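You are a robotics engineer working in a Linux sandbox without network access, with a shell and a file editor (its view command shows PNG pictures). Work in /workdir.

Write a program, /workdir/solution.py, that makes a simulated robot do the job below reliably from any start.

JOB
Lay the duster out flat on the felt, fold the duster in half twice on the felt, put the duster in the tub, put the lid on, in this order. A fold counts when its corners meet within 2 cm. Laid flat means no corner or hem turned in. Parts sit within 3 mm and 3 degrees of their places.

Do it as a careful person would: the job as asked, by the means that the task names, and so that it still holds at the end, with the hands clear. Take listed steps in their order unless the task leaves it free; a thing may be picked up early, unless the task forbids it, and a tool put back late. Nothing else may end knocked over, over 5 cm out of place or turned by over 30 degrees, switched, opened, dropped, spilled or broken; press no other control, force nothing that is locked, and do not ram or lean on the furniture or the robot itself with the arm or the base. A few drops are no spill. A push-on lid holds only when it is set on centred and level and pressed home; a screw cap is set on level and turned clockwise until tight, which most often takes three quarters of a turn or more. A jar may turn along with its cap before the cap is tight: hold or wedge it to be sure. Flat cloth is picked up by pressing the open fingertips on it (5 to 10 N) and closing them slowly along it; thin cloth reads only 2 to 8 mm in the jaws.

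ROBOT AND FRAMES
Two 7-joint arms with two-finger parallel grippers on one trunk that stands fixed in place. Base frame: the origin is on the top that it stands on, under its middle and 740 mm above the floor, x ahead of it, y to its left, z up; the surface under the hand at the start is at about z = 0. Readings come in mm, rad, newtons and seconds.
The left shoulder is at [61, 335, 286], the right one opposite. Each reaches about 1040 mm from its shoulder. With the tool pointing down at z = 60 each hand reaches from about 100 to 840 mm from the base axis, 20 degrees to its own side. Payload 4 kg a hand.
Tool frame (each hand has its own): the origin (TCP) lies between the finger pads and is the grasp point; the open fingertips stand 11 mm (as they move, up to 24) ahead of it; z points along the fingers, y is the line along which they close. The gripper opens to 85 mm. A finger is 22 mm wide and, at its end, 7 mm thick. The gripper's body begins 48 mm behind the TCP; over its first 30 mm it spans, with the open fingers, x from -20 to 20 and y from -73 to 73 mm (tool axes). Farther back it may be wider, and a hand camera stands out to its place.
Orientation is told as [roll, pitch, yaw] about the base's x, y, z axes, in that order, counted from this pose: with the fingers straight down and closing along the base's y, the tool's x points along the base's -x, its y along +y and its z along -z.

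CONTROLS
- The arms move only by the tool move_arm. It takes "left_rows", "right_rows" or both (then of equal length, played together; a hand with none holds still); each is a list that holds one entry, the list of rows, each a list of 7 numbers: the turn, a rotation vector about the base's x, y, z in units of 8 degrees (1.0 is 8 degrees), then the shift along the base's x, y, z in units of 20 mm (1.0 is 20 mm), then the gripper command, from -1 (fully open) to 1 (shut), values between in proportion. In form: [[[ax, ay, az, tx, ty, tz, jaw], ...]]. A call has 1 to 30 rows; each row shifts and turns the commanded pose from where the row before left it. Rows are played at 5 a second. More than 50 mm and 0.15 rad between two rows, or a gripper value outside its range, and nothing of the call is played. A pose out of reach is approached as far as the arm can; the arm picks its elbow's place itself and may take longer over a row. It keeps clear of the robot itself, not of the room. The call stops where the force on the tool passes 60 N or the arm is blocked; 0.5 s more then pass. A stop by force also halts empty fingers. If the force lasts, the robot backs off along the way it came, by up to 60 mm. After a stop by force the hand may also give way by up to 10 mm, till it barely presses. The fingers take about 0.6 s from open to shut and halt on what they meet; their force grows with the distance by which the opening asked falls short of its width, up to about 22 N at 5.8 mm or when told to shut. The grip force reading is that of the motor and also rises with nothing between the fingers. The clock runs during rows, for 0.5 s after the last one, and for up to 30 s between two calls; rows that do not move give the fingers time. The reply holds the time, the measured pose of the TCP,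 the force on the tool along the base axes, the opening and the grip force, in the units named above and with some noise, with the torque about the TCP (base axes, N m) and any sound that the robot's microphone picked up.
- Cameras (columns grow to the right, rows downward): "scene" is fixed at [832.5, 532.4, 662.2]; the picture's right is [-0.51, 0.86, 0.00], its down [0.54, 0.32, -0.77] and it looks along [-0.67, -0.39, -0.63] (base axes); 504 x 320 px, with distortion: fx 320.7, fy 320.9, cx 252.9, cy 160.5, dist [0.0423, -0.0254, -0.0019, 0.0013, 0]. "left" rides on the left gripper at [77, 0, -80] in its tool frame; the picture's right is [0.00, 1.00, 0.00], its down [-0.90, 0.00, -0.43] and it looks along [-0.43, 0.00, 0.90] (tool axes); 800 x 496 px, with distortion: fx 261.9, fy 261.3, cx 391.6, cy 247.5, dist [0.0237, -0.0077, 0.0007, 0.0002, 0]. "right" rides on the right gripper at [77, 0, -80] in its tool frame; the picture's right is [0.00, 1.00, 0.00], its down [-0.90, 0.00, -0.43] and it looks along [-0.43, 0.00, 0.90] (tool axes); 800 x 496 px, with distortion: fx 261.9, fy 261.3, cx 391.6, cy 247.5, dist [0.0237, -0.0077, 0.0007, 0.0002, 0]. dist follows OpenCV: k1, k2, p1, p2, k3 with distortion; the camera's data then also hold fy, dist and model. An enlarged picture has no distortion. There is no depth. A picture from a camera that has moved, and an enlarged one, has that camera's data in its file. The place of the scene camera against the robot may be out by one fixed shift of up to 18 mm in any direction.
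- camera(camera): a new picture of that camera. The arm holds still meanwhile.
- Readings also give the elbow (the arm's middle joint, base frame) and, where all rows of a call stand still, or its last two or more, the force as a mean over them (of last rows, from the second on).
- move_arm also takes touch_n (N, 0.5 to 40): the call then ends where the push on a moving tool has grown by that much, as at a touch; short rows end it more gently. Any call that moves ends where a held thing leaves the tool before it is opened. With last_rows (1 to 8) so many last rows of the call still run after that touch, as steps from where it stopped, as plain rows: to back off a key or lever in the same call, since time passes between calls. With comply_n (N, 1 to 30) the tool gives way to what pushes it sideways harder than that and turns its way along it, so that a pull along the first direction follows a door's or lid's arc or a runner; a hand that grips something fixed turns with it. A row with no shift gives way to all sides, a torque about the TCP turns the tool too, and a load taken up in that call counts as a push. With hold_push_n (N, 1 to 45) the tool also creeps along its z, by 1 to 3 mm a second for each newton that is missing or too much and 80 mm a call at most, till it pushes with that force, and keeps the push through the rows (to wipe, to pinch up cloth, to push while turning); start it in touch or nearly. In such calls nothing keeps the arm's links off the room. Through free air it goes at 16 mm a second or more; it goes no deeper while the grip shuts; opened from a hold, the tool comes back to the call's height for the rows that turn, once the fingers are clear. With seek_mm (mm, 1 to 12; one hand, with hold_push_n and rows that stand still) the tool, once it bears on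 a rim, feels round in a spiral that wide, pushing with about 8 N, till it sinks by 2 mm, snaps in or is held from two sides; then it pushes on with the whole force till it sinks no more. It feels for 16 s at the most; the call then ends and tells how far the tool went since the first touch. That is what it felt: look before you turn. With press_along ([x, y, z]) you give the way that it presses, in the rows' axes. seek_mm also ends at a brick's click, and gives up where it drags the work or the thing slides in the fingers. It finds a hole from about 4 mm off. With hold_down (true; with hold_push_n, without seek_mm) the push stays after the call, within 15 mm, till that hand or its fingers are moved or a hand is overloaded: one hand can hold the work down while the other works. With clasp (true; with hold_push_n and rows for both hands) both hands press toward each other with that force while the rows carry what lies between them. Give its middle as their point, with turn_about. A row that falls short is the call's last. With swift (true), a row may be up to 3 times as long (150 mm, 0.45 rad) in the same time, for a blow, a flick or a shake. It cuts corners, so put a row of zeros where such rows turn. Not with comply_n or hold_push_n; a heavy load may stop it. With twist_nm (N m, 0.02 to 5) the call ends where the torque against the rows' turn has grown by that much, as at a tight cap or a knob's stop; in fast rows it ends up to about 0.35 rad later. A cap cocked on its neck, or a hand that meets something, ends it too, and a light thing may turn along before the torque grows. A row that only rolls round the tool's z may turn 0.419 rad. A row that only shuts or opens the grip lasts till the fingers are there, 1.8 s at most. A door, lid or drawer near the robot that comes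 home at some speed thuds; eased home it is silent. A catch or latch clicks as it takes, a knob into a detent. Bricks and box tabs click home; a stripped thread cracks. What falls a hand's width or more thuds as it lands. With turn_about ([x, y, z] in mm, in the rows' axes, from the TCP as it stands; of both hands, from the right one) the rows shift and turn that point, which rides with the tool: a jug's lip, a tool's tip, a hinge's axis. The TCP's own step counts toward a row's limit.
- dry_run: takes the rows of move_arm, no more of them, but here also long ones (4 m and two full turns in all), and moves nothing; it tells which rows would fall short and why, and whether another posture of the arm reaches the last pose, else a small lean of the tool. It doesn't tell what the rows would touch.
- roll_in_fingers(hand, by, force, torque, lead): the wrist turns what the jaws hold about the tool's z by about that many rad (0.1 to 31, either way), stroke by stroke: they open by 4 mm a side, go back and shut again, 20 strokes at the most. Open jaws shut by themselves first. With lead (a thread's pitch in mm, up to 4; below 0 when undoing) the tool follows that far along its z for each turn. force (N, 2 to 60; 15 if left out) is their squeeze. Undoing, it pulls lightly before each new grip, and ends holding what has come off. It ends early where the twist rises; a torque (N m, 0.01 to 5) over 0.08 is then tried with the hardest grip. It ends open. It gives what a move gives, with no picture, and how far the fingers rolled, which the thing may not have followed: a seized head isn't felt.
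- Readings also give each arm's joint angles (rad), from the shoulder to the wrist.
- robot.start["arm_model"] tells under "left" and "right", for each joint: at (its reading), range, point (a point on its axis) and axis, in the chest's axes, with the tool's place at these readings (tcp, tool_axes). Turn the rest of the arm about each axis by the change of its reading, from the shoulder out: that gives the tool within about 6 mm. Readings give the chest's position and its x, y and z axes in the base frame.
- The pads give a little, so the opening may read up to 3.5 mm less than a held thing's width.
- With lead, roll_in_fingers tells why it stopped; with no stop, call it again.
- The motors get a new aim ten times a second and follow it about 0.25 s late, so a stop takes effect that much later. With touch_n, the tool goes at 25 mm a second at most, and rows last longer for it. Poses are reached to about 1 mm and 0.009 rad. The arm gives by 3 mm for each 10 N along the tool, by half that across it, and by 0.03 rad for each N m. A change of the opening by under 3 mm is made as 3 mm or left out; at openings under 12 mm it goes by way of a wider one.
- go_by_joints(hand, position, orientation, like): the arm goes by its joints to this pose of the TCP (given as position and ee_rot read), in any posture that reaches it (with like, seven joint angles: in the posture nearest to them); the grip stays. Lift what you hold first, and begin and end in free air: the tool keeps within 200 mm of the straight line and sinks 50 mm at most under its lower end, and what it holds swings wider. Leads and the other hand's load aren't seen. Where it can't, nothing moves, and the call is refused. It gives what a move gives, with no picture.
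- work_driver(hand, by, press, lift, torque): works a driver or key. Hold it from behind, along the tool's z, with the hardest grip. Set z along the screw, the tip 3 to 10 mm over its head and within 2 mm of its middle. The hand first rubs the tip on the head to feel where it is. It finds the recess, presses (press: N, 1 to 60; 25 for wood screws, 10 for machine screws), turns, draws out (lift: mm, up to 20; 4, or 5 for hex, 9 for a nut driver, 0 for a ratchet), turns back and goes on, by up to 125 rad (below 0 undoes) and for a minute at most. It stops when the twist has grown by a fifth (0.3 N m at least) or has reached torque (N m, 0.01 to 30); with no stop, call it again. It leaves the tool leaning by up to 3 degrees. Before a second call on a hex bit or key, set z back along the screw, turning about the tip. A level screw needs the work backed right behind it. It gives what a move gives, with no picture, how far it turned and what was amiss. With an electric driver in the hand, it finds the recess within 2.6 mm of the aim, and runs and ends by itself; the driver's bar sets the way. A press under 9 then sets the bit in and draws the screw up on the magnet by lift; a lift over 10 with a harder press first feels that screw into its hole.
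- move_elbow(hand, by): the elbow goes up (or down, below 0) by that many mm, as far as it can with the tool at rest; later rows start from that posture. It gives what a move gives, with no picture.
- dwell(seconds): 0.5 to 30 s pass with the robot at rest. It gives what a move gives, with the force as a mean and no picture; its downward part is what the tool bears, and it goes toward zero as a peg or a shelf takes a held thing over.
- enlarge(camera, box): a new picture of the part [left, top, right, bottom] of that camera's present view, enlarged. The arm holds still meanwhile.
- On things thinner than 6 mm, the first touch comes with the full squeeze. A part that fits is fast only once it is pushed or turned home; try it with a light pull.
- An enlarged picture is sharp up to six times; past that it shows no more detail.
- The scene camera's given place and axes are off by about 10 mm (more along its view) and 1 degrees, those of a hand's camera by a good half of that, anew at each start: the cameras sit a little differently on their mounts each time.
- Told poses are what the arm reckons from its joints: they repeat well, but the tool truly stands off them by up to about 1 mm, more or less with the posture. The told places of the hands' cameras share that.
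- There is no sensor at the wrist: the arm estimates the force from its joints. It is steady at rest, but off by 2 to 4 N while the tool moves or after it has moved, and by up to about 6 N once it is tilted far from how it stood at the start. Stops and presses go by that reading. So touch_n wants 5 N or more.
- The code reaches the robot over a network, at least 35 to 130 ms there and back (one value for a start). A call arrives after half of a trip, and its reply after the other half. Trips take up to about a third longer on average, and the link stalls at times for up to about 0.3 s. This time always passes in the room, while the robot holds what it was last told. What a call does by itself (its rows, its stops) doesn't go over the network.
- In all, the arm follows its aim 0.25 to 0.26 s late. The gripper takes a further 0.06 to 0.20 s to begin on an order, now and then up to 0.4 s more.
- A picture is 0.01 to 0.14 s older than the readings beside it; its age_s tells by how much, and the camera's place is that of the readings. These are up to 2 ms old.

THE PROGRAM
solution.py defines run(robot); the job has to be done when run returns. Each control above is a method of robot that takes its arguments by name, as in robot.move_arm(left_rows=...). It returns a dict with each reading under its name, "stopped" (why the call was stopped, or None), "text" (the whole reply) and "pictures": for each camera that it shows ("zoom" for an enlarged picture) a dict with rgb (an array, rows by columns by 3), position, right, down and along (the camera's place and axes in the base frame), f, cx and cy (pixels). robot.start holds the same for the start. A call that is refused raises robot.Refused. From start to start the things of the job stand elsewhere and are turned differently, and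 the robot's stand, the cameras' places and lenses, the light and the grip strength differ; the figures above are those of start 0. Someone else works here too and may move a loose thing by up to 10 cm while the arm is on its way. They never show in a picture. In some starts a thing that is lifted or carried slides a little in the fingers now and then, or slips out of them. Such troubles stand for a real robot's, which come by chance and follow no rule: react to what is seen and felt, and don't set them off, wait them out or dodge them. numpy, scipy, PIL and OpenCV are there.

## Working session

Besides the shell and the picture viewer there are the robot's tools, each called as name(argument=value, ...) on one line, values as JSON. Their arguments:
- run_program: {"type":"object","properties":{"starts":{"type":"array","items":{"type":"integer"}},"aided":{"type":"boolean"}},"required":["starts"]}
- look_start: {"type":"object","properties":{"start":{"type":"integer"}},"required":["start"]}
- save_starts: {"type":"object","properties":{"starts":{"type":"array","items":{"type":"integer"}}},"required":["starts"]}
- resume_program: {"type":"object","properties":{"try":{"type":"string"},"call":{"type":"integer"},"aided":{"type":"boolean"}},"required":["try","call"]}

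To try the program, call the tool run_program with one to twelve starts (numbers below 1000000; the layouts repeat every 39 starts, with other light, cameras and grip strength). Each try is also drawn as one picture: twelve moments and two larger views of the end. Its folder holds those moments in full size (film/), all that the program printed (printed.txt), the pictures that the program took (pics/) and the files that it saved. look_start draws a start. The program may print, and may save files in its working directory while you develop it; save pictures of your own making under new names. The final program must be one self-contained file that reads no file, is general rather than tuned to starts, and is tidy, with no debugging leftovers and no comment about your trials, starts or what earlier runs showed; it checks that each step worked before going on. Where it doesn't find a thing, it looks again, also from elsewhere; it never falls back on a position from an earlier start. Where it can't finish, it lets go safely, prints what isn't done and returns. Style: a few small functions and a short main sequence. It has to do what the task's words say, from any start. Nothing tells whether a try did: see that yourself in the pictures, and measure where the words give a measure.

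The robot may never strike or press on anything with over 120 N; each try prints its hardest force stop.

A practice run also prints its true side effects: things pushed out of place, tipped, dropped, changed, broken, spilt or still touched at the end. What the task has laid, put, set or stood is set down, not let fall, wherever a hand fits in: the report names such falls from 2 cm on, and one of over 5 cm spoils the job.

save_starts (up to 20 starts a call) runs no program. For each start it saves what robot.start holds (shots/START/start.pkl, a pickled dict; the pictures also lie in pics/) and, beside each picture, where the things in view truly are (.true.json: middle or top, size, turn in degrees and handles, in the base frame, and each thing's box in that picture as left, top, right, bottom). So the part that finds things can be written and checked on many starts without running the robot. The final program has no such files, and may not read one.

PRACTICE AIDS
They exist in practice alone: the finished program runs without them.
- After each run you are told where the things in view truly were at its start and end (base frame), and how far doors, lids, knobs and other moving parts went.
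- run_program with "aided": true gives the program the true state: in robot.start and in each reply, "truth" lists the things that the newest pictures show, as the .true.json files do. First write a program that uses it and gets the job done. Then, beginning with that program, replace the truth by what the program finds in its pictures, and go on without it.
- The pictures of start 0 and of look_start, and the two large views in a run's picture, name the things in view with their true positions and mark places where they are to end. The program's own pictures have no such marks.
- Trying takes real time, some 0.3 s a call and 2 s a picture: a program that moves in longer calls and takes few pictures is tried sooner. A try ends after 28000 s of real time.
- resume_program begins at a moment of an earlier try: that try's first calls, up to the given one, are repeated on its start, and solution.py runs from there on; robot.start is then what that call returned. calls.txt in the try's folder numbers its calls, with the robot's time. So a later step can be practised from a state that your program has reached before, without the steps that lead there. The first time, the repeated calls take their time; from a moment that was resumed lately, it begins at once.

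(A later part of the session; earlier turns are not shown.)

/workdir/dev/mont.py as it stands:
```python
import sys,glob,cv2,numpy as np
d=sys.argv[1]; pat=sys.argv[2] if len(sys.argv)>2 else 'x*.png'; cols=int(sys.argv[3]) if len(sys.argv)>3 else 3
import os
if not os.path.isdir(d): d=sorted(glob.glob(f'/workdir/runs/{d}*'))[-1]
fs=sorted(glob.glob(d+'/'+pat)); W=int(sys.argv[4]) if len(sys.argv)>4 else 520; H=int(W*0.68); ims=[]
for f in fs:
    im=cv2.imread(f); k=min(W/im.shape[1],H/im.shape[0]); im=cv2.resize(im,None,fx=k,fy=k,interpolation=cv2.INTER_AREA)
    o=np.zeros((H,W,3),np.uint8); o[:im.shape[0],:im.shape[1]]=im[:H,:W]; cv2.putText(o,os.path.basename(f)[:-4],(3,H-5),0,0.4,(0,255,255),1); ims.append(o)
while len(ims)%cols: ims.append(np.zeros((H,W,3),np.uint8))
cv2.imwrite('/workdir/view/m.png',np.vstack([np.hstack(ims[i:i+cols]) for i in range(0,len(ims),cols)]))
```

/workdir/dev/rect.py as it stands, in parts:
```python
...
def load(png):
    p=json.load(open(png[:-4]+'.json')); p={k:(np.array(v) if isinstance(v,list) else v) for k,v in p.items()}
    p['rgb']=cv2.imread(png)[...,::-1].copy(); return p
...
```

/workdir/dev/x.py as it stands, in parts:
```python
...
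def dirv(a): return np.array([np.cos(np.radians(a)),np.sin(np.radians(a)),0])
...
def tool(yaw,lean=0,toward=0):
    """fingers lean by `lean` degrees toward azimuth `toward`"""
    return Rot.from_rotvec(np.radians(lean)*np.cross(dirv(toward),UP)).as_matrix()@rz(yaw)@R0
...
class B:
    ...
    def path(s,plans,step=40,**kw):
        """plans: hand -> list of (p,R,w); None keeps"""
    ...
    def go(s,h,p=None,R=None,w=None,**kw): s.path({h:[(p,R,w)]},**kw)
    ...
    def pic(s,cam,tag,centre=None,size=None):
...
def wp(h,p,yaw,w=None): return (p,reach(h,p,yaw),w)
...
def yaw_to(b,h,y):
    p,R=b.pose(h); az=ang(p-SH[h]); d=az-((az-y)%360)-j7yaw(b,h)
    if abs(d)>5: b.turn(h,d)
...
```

resume_program(try="015_start2", call=169, aided=true)

```text
start 2: the program ran to its end; ended at 310 s after 19 calls; force stops 0; side effects: none; picture: runs/016_start2/film.png
truly, at the start (base frame, mm): duster middle [199.0, 77.0, 17.0], its own corners [[311.0, 62.0, 5.0], [261.0, -10.0, 6.0], [125.0, 131.0, 1.0], [252.0, 153.0, 4.0]], 29% lying open; felt top [474.0, 276.0, 0.0], turned 45.0 degrees; duster tub top [768.0, 477.0, 4.0], turned 46.0 degrees; tub middle [768.0, 477.0, 25.0], turned 46.0 degrees; tub lid middle [545.0, 630.0, 17.0], turned -54.0 degrees
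truly, at the end (base frame, mm): duster middle [480.0, 317.0, 5.0], its own corners [[487.0, 223.0, 6.0], [468.0, 232.0, 4.0], [461.0, 222.0, 12.0], [466.0, 237.0, 1.0]], 27% lying open; felt top [474.0, 276.0, 0.0], turned 45.0 degrees; duster tub top [768.0, 477.0, 4.0], turned 46.0 degrees; tub middle [768.0, 477.0, 25.0], turned 46.0 degrees; tub lid middle [545.0, 630.0, 17.0], turned -54.0 degrees
s corners [[600.0, 335.0, 1.0], [387.0, 140.0, 3.0], [380.0, 136.0, 4.0], [582.0, 333.0, 6.0]] open 0.51 top 14.0 sides [288.8   8.1 282.2  18.8]
-227.12109639666144
[2 t=285.6]   l [443.7, 287.0, 200.2] F[-0.8, -0.9, 1.5] w49.9 j7 -0.024
[3 t=286.9]   l [443.5, 287.0, 200.1] F[1.1, 0.2, -0.9] w49.9 j7 0.581
[4 t=288.6]   l [443.6, 286.4, 23.3] F[0.2, -0.3, 1.4] w49.9 j7 0.421
[19 t=294.6] slow  l [444.2, 286.5, 27.0] F[-1.3, 0.0, 5.4] w7.9 j7 0.419
pinched corners [[589.0, 325.0, 1.0], [399.0, 157.0, 3.0], [391.0, 151.0, 7.0], [571.0, 323.0, 6.0]] open 0.44 top 31.0 sides [253.6  10.8 249.   18.8]
[31 t=297.8]   l [377.1, 225.1, 215.5] F[0.5, 0.2, 0.9] w2.9 j7 0.401
hang corners [[444.0, 189.0, 64.0], [408.0, 180.0, 67.0], [400.0, 178.0, 52.0], [430.0, 194.0, 62.0]] open 0.07 top 207.0 sides [37.2 17.1 35.4 15. ]
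[42 t=301.8]   l [519.1, 354.8, 33.7] F[-2.7, -0.6, 6.0] w3.5 j7 0.634
laid corners [[485.0, 222.0, 6.0], [467.0, 231.0, 5.0], [460.0, 222.0, 14.0], [465.0, 236.0, 1.0]] open 0.24 top 34.0 sides [20.1 14.5 19.7 24.9]
[49 t=304.4] jaws  l [519.9, 355.4, 35.5] F[0.1, 0.0, 0.3] w40.0 j7 0.634
[50 t=306.1]   l [515.2, 353.7, 223.5] F[0.4, -1.1, 0.6] w40.0 j7 0.73
free corners [[487.0, 223.0, 6.0], [468.0, 232.0, 4.0], [461.0, 222.0, 12.0], [466.0, 237.0, 1.0]] open 0.27 top 32.0 sides [21.1 14.6 19.3 25.7]
[52 t=307.1]   l [515.3, 353.9, 223.2] F[0.2, -1.3, 0.5] w40.0 j7 0.73
[53 t=308.5]   l [515.7, 353.5, 223.0] F[1.0, 0.4, 1.4] w40.0 j7 0.178
[54 t=310.1]   l [463.4, 276.3, 350.8] F[0.0, 0.6, 2.3] w85.1 j7 -0.072
top corners [[487.0, 223.0, 6.0], [468.0, 232.0, 4.0], [461.0, 222.0, 12.0], [466.0, 237.0, 1.0]] open 0.27 top 32.0 sides [21.1 14.6 19.3 25.7]
meet [[ 0.  21.1 26.7 25.7]
 [21.1  0.  14.6  6.2]
 [26.7 14.6  0.  19.3]
 [25.7  6.2 19.3  0. ]] {'name': 'duster', 'centre': [480.0, 317.0, 5.0], 'corners': [[581.0, 312.0, 2.0], [491.0, 421.0, 11.0], [384.0, 328.0, 32.0], [461.0, 222.0, 12.0]], 'top_z': 32.0, 'own_corners': [[487.0, 223.0, 6.0], [468.0, 232.0, 4.0], [461.0, 222.0, 12.0], [466.0, 237.0, 1.0]], 'lies_open': 0.27}
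```

```bash
cd /workdir; python dev/mont.py 016 'x*.png' 3 640
```

```text
(no output)
```

View /workdir/view/m.png

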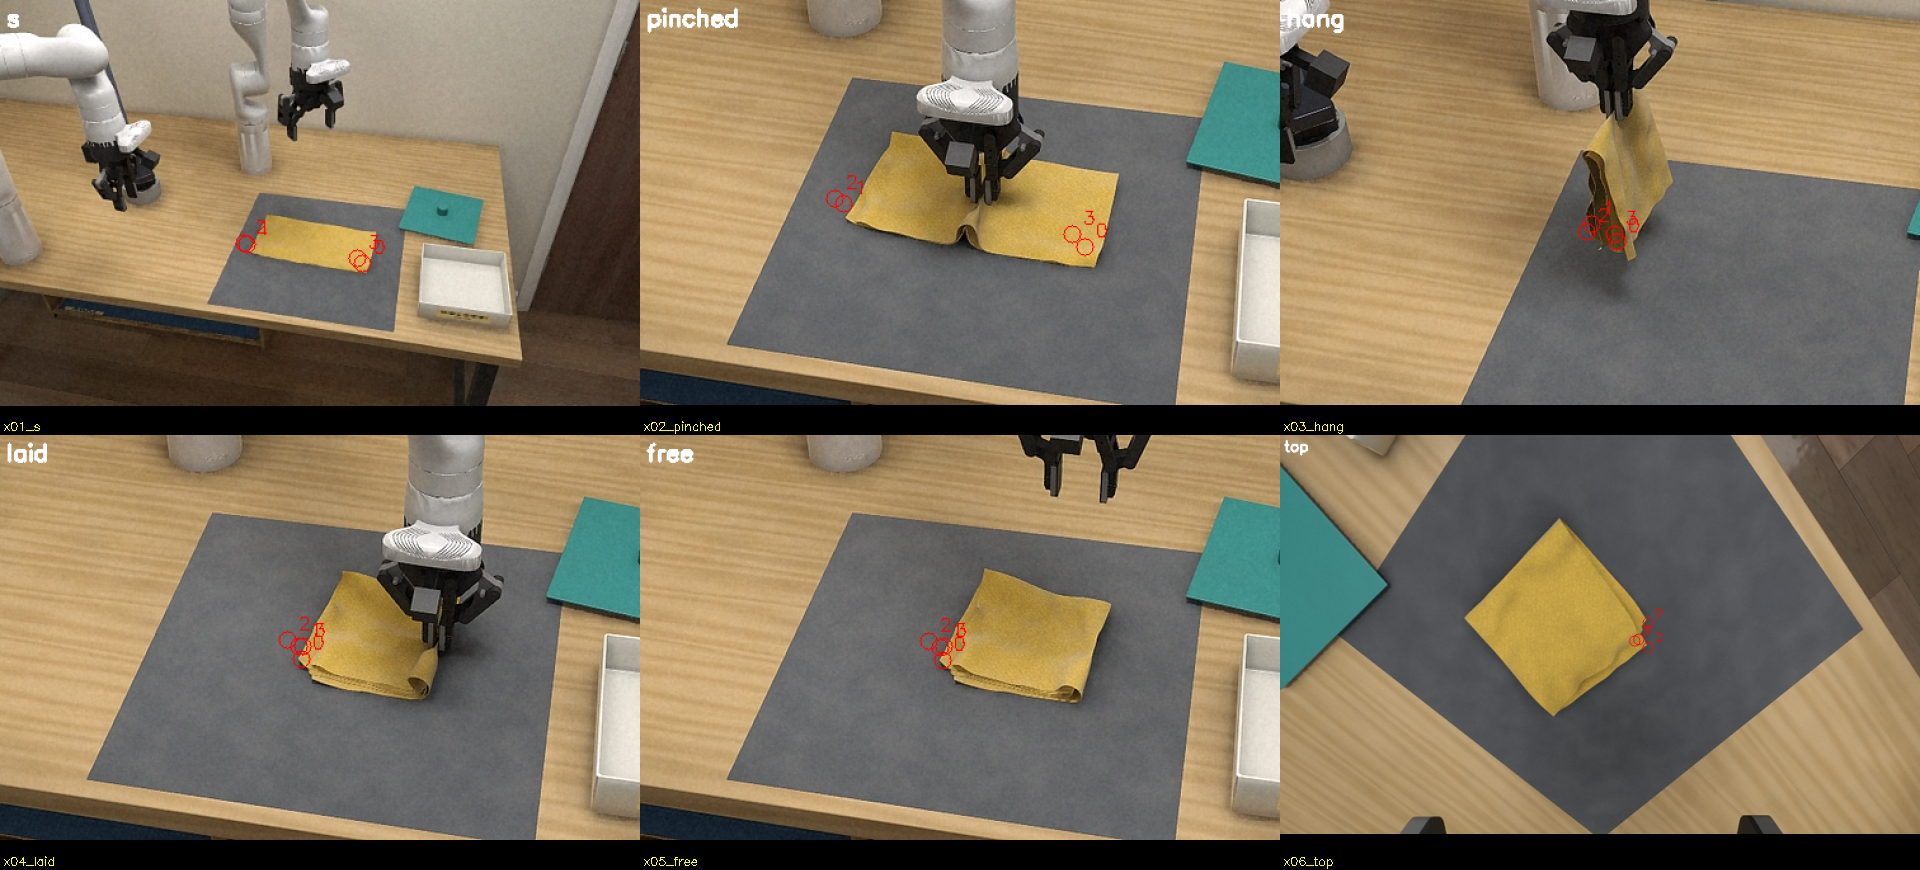

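```bash
cd /workdir; tail -3 runs/016_start2/calls.txt; cat > solution.py <<'E'
import sys; sys.path.insert(0,'/workdir/dev')
from x import *
def run(robot):
    b=B(robot)
    p=b.pic('scene','s')
    r=robot.camera(camera='scene'); T={t['name']:t for t in r['truth']}; print(T)
    L=np.array(T['tub lid']['centre']); U=np.array(T['tub']['centre'])
    b.pic('scene','lid',L+[22,-28,0],220)
    b.pic('scene','tub',U+[22,-28,0],220)
    r=robot.dry_run(left_rows=[[[0,0,0,20,0,0,1],[0,0,0,10,0,-15,1]]]); print(r)
    r=robot.dry_run(right_rows=[[[0,0,0,6.7,18,4,1]]]); print(r)
    r=robot.dry_run(right_rows=[[[0,0,0,-8,5,-5,1],[0,0,0,-8,0,0,1]]]); print(r)
    h='left'
    b.go(h,[*L[:2],200]); b.pic(h,'lidtop',L,260)
    # low side view
    yl=T['tub lid']['yaw']+90
    d=dirv(yl)
    P=L-d*190; P[2]=40
    y=yl+180
    b.go(h,[*P[:2],200]); yaw_to(b,h,y)
    b.go(h,P+UP*0,tool(y,55,yl)); b.pic(h,'side'); b.pic(h,'sidez',L,220)
    b.go(h,P+UP*200,tool(y))
    b.path({h:[wp(h,[*U[:2],180],y)]}); b.pic(h,'tubtop',U,260)
E
```

```text
186 310.1 s move_arm
187 310.2 s camera
188 310.4 s enlarge
```

resume_program(try="016_start2", call=186, aided=true)

```text
start 2: the program ran to its end; ended at 330 s after 21 calls; force stops 0; side effects: none; picture: runs/017_start2/film.png
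truly, at the start (base frame, mm): duster middle [199.0, 77.0, 17.0], its own corners [[311.0, 62.0, 5.0], [261.0, -10.0, 6.0], [125.0, 131.0, 1.0], [252.0, 153.0, 4.0]], 29% lying open; felt top [474.0, 276.0, 0.0], turned 45.0 degrees; duster tub top [768.0, 477.0, 4.0], turned 46.0 degrees; tub middle [768.0, 477.0, 25.0], turned 46.0 degrees; tub lid middle [545.0, 630.0, 17.0], turned -54.0 degrees
truly, at the end (base frame, mm): duster middle [480.0, 317.0, 5.0], its own corners [[487.0, 223.0, 6.0], [468.0, 232.0, 4.0], [461.0, 222.0, 12.0], [466.0, 237.0, 1.0]], 27% lying open; felt top [474.0, 276.0, 0.0], turned 45.0 degrees; duster tub top [768.0, 477.0, 4.0], turned 46.0 degrees; tub middle [768.0, 477.0, 25.0], turned 46.0 degrees; tub lid middle [545.0, 630.0, 17.0], turned -54.0 degrees
.0}, {'name': 'tub', 'centre': [768.0, 477.0, 25.0], 'size': [190.0, 190.0, 50.0], 'yaw': 46.0, 'tilt': 0, 'foot_top_z': [0.0, 50.0]}, {'name': 'tub lid', 'centre': [545.0, 630.0, 17.0], 'size': [192.0, 192.0, 34.0], 'yaw': -54.0, 'tilt': 0, 'foot_top_z': [0.0, 34.0]}], 'pictures': {}}
{'stopped': None, 'text': "right hand would fall short: row 2 (row 2: the arm would meet the robot's body; short by 25.0 mm and 0.0 rad; no clear posture reaches the last pose from here)", 'right hand would fall short': "row 2 (row 2: the arm would meet the robot's body; short by 25.0 mm and 0.0 rad; no clear posture reaches the last pose from here)", 'truth': [{'name': 'duster', 'centre': [480.0, 317.0, 5.0], 'corners': [[581.0, 312.0, 2.0], [491.0, 421.0, 11.0], [384.0, 328.0, 32.0], [461.0, 222.0, 12.0]], 'top_z': 32.0, 'own_corners': [[487.0, 223.0, 6.0], [468.0, 232.0, 4.0], [461.0, 222.0, 12.0], [466.0, 237.0, 1.0]], 'lies_open': 0.27}, {'name': 'felt', 'top': [474.0, 276.0, 0.0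], 'size': [420.0, 420.0], 'yaw': 45.0}, {'name': 'duster tub', 'top': [768.0, 477.0, 4.0], 'size': [184.0, 184.0], 'yaw': 46.0}, {'name': 'tub', 'centre': [768.0, 477.0, 25.0], 'size': [190.0, 190.0, 50.0], 'yaw': 46.0, 'tilt': 0, 'foot_top_z': [0.0, 50.0]}, {'name': 'tub lid', 'centre': [545.0, 630.0, 17.0], 'size': [192.0, 192.0, 34.0], 'yaw': -54.0, 'tilt': 0, 'foot_top_z': [0.0, 34.0]}], 'pictures': {}}
[8 t=314.9]   l [546.1, 629.2, 200.2] F[-0.8, 0.0, -0.1] w85.1 j7 0.723
lidtop corners [[487.0, 223.0, 6.0], [468.0, 232.0, 4.0], [461.0, 222.0, 12.0], [466.0, 237.0, 1.0]] open 0.27 top 32.0 sides [21.1 14.6 19.3 25.7]
[11 t=317.1]   l [391.1, 518.7, 199.7] F[0.3, 0.2, 1.4] w85.1 j7 0.663
[12 t=318.9]   l [390.6, 518.9, 199.8] F[1.4, -1.3, 0.7] w85.1 j7 0.26
[15 t=322.2]   l [391.1, 519.8, 108.1] F[1.0, -0.6, 0.6] w85.1 j7 0.712
side corners [[487.0, 223.0, 6.0], [468.0, 232.0, 4.0], [461.0, 222.0, 12.0], [466.0, 237.0, 1.0]] open 0.27 top 32.0 sides [21.1 14.6 19.3 25.7]
sidez corners [[487.0, 223.0, 6.0], [468.0, 232.0, 4.0], [461.0, 222.0, 12.0], [466.0, 237.0, 1.0]] open 0.27 top 32.0 sides [21.1 14.6 19.3 25.7]
[21 t=326.4]  stopped in row 2 (left hand): the arm was blocked (upper arm on something outside); the co l [395.6, 509.4, 127.8] F[1.1, 1.2, 0.3] w85.1 j7 1.379
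[24 t=330.0]   l [767.1, 479.3, 179.4] F[0.6, -0.5, 0.5] w85.1 j7 2.347
tubtop corners [[487.0, 223.0, 6.0], [468.0, 232.0, 4.0], [461.0, 222.0, 12.0], [466.0, 237.0, 1.0]] open 0.27 top 32.0 sides [21.1 14.6 19.3 25.7]
```

```bash
cd /workdir; python dev/mont.py 017 'x*.png' 3 640
```

```text
(no output)
```

View /workdir/view/m.png

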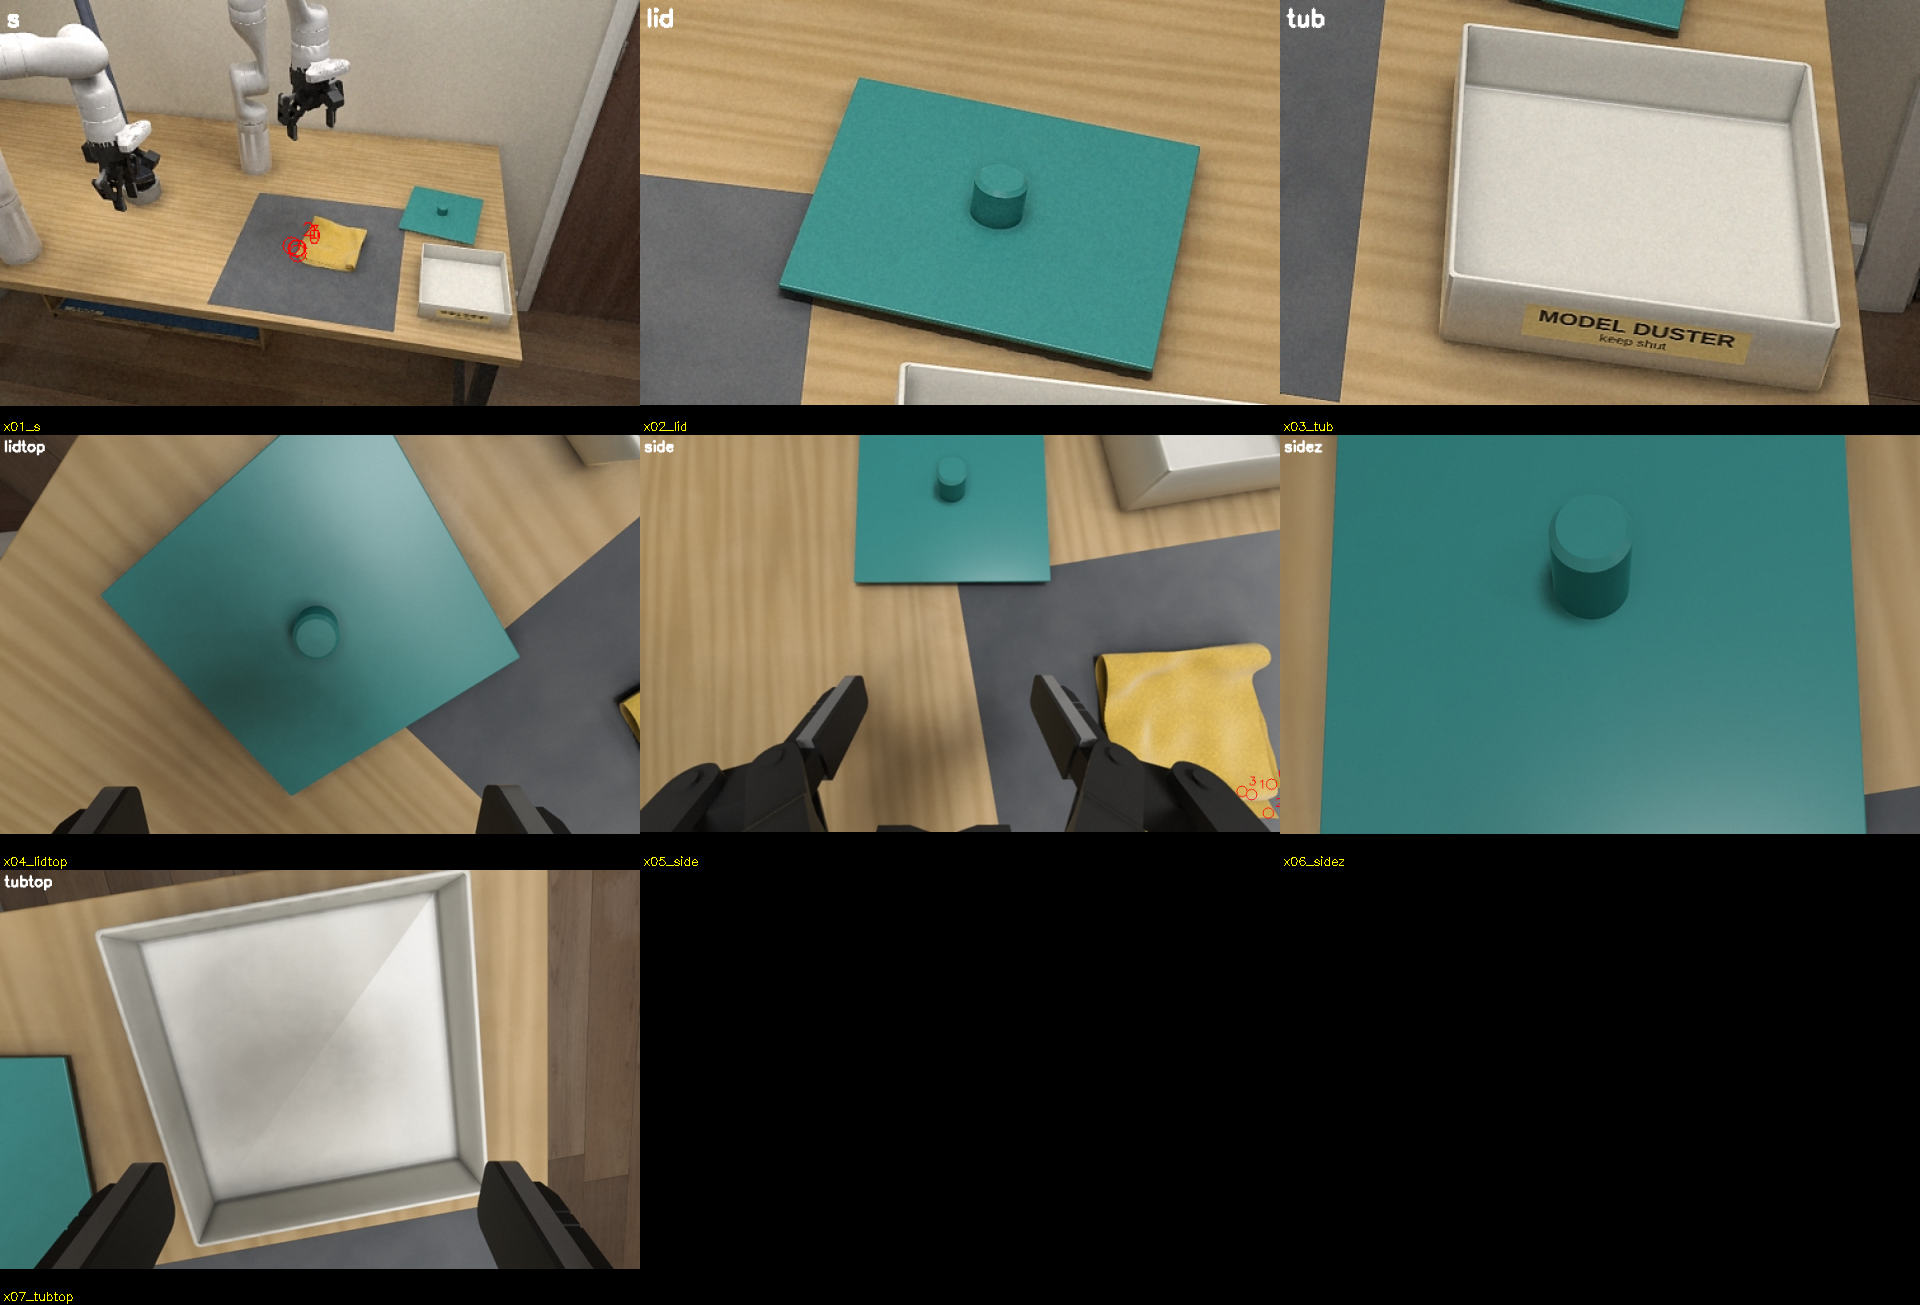

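```bash
cd /workdir; cut -c1-520 runs/017_start2/printed.txt; cat runs/017_start2/calls.txt | tail -22; python - <<'E'
import pickle
s=pickle.load(open('/workdir/shots/0/start.pkl','rb'))
import pprint; pprint.pprint(s['arm_model'],width=200); print(s['text'][:1500])
E
```

```text
s corners [[487.0, 223.0, 6.0], [468.0, 232.0, 4.0], [461.0, 222.0, 12.0], [466.0, 237.0, 1.0]] open 0.27 top 32.0 sides [21.1 14.6 19.3 25.7]
{'duster': {'name': 'duster', 'centre': [480.0, 317.0, 5.0], 'corners': [[581.0, 312.0, 2.0], [491.0, 421.0, 11.0], [384.0, 328.0, 32.0], [461.0, 222.0, 12.0]], 'top_z': 32.0, 'own_corners': [[487.0, 223.0, 6.0], [468.0, 232.0, 4.0], [461.0, 222.0, 12.0], [466.0, 237.0, 1.0]], 'lies_open': 0.27}, 'felt': {'name': 'felt', 'top': [474.0, 276.0, 0.0], 'size': [420.0, 420.0], 'yaw': 45.0}, 'duster tub': {'name': 'duster tub', 'top': [768.0, 477.0, 4.0], 'size': [184.0, 184.0], 'yaw': 46.0}, 'tub': {'name': 'tub', 'cent
lid corners [[487.0, 223.0, 6.0], [468.0, 232.0, 4.0], [461.0, 222.0, 12.0], [466.0, 237.0, 1.0]] open 0.27 top 32.0 sides [21.1 14.6 19.3 25.7]
tub corners [[487.0, 223.0, 6.0], [468.0, 232.0, 4.0], [461.0, 222.0, 12.0], [466.0, 237.0, 1.0]] open 0.27 top 32.0 sides [21.1 14.6 19.3 25.7]
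{'stopped': None, 'text': 'left hand would fall short: row 1, 2 (row 1: joint 6 at its end (1 is at the shoulder); short by 174.0 mm and 0.0 rad; no clear posture reaches the last pose from here)', 'left hand would fall short': 'row 1, 2 (row 1: joint 6 at its end (1 is at the shoulder); short by 174.0 mm and 0.0 rad; no clear posture reaches the last pose from here)', 'truth': [{'name': 'duster', 'centre': [480.0, 317.0, 5.0], 'corners': [[581.0, 312.0, 2.0], [491.0, 421.0, 11.0], [384.0, 328.0, 32.0], [461.0, 222
{'stopped': None, 'text': 'right hand would fall short: row 1 (row 1: the arm would meet the other arm; short by 75.0 mm and 0.0 rad; no clear posture reaches the last pose from here; it does with the tool turned by [0.524, -0.017, 0.0] rad about the base axes)', 'right hand would fall short': 'row 1 (row 1: the arm would meet the other arm; short by 75.0 mm and 0.0 rad; no clear posture reaches the last pose from here; it does with the tool turned by [0.524, -0.017, 0.0] rad about the base axes)', 'truth': [{'name
{'stopped': None, 'text': "right hand would fall short: row 2 (row 2: the arm would meet the robot's body; short by 25.0 mm and 0.0 rad; no clear posture reaches the last pose from here)", 'right hand would fall short': "row 2 (row 2: the arm would meet the robot's body; short by 25.0 mm and 0.0 rad; no clear posture reaches the last pose from here)", 'truth': [{'name': 'duster', 'centre': [480.0, 317.0, 5.0], 'corners': [[581.0, 312.0, 2.0], [491.0, 421.0, 11.0], [384.0, 328.0, 32.0], [461.0, 222.0, 12.0]], 'top_z
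[8 t=314.9]   l [546.1, 629.2, 200.2] F[-0.8, 0.0, -0.1] w85.1 j7 0.723
lidtop corners [[487.0, 223.0, 6.0], [468.0, 232.0, 4.0], [461.0, 222.0, 12.0], [466.0, 237.0, 1.0]] open 0.27 top 32.0 sides [21.1 14.6 19.3 25.7]
[11 t=317.1]   l [391.1, 518.7, 199.7] F[0.3, 0.2, 1.4] w85.1 j7 0.663
[12 t=318.9]   l [390.6, 518.9, 199.8] F[1.4, -1.3, 0.7] w85.1 j7 0.26
[15 t=322.2]   l [391.1, 519.8, 108.1] F[1.0, -0.6, 0.6] w85.1 j7 0.712
side corners [[487.0, 223.0, 6.0], [468.0, 232.0, 4.0], [461.0, 222.0, 12.0], [466.0, 237.0, 1.0]] open 0.27 top 32.0 sides [21.1 14.6 19.3 25.7]
sidez corners [[487.0, 223.0, 6.0], [468.0, 232.0, 4.0], [461.0, 222.0, 12.0], [466.0, 237.0, 1.0]] open 0.27 top 32.0 sides [21.1 14.6 19.3 25.7]
[21 t=326.4]  stopped in row 2 (left hand): the arm was blocked (upper arm on something outside); the co l [395.6, 509.4, 127.8] F[1.1, 1.2, 0.3] w85.1 j7 1.379
[24 t=330.0]   l [767.1, 479.3, 179.4] F[0.6, -0.5, 0.5] w85.1 j7 2.347
tubtop corners [[487.0, 223.0, 6.0], [468.0, 232.0, 4.0], [461.0, 222.0, 12.0], [466.0, 237.0, 1.0]] open 0.27 top 32.0 sides [21.1 14.6 19.3 25.7]
186 310.1 s move_arm
187 310.2 s camera
188 310.4 s camera
189 310.6 s camera
190 310.8 s enlarge
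191 311.0 s enlarge
192 311.2 s dry_run
193 311.4 s dry_run
194 311.5 s dry_run
195 314.9 s move_arm
196 315.1 s camera
197 315.2 s enlarge
198 317.1 s move_arm
199 318.9 s move_arm
200 322.2 s move_arm
201 322.4 s camera
202 322.6 s camera
203 322.8 s enlarge
204 326.4 s move_arm
205 330.0 s move_arm
206 330.1 s camera
207 330.3 s enlarge
{'left': {'at': [0.25447, 0.1583, 0.79238, 1.68791, -0.11729, 1.34408, -2.58431],
          'axis': [[0.0, 0.0, -1.0], [0.2517, 0.9678, 0.0], [0.1525, -0.0397, 0.9875], [-0.5038, 0.8565, 0.1122], [0.8266, 0.5157, -0.2253], [-0.5297, 0.8482, -0.0018], [0.0005, -0.0018, -1.0]],
          'point': [[60.0, 330.0, -128.3], [61.4, 335.2, 0.0], [95.0, 333.0, 207.8], [130.4, 319.2, 414.8], [305.9, 421.3, 367.2], [393.5, 475.7, 343.3], [393.7, 475.3, 175.8]],
          'range': [[-3.05433, 3.05433], [-2.19911, 2.19911], [-3.05433, 3.05433], [0.03491, 2.53073], [-3.05433, 3.05433], [-2.04204, 2.04204], [-3.05433, 3.05433]],
          'slides': [False, False, False, False, False, False, False],
          'tcp': [393.8, 475.0, 33.8],
          'tool_axes': [[-1.0, -0.001, -0.0005], [-0.001, 1.0, -0.0018], [0.0005, -0.0018, -1.0]]},
 'right': {'at': [0.79604, 0.37525, -0.00733, 1.48039, 0.00279, 1.28613, 2.33787],
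           'axis': [[0.0, 0.0, 1.0], [-0.7146, 0.6995, 0.0], [-0.2564, -0.2619, -0.9304], [-0.7194, 0.6946, 0.0027], [-0.6661, -0.691, 0.2809], [-0.7199, 0.694, 0.0], [0.0001, 0.0001, 1.0]],
           'point': [[60.0, -330.0, -128.3], [63.8, -333.8, 0.0], [122.3, -283.1, 195.8], [171.7, -223.6, 391.5], [305.9, -75.2, 333.0], [376.4, -1.8, 303.2], [376.2, -1.7, 135.8]],
           'range': [[-3.05433, 3.05433], [-2.19911, 2.19911], [-3.05433, 3.05433], [0.03491, 2.53073], [-3.05433, 3.05433], [-2.04204, 2.04204], [-3.05433, 3.05433]],
           'slides': [False, False, False, False, False, False, False],
           'tcp': [376.2, -1.7, -6.3],
           'tool_axes': [[-1.0, 0.0, 0.0001], [0.0, 1.0, -0.0001], [-0.0001, -0.0001, -1.0]]}}
t: 0.0
left_position: [393.6, 475.1, 319.6]
left_ee_rot: [-0.001, 0.0, 0.001]
left_contact_force: [0.0, 0.0, 0.0]
left_ft_torque: [0.0, 0.0, 0.0]
left_opening: 85.3
left_gripper_force: 0.1
left_joint angles: [0.255, 0.159, 0.792, 1.688, -0.117, 1.344, -2.585]
left_elbow: [130.0, 319.1, 701.1]
right_position: [376.1, -1.9, 279.6]
right_ee_rot: [0.0, 0.0, 0.0]
right_contact_force: [0.0, 0.0, 0.0]
right_ft_torque: [0.0, 0.0, 0.0]
right_opening: 85.3
right_gripper_force: 0.1
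right_joint angles: [0.796, 0.375, -0.007, 1.48, 0.003, 1.286, 2.337]
right_elbow: [172.1, -223.9, 677.2]
chest position: [0.0, -0.1, 285.8]
chest axes: [[1.0, 0.0002, 0.0], [-0.0002, 1.0, 0.0], [0.0, 0.0, 1.0]]
```

View /workdir/runs/017_start2/film.png

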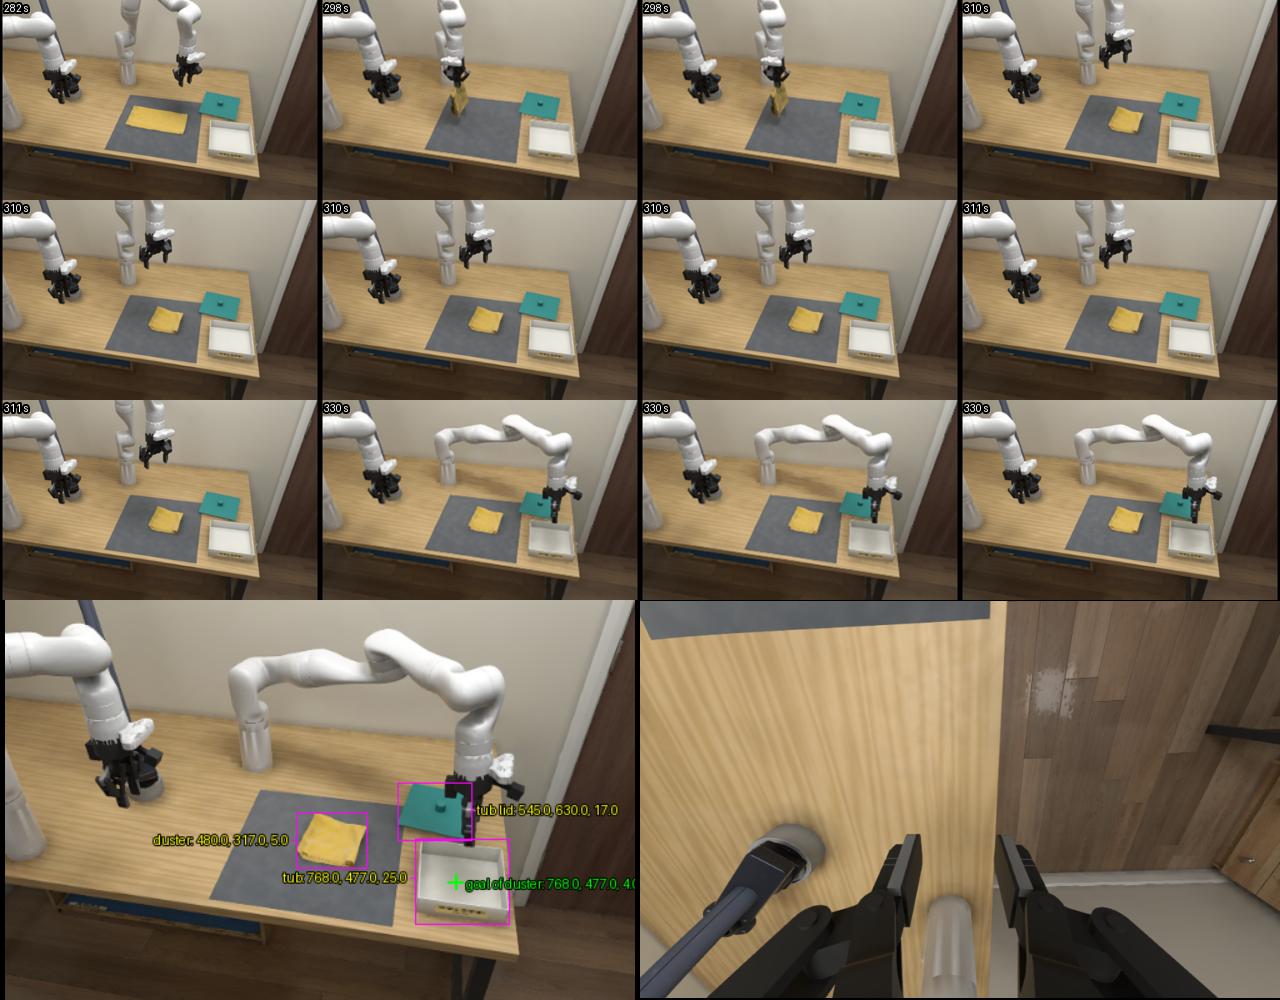

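```bash
cd /workdir; python - <<'E'
import cv2,numpy as np
ims=[]
for s in range(40):
    im=cv2.imread(f'shots/{s}/pics/000_scene.png'); im=cv2.resize(im,(378,240),interpolation=cv2.INTER_AREA); cv2.putText(im,str(s),(3,20),0,0.7,(0,0,255),2); ims.append(im)
cv2.imwrite('view/m.png',np.vstack([np.hstack(ims[i:i+5]) for i in range(0,40,5)]))
E
```

```text
(no output)
```

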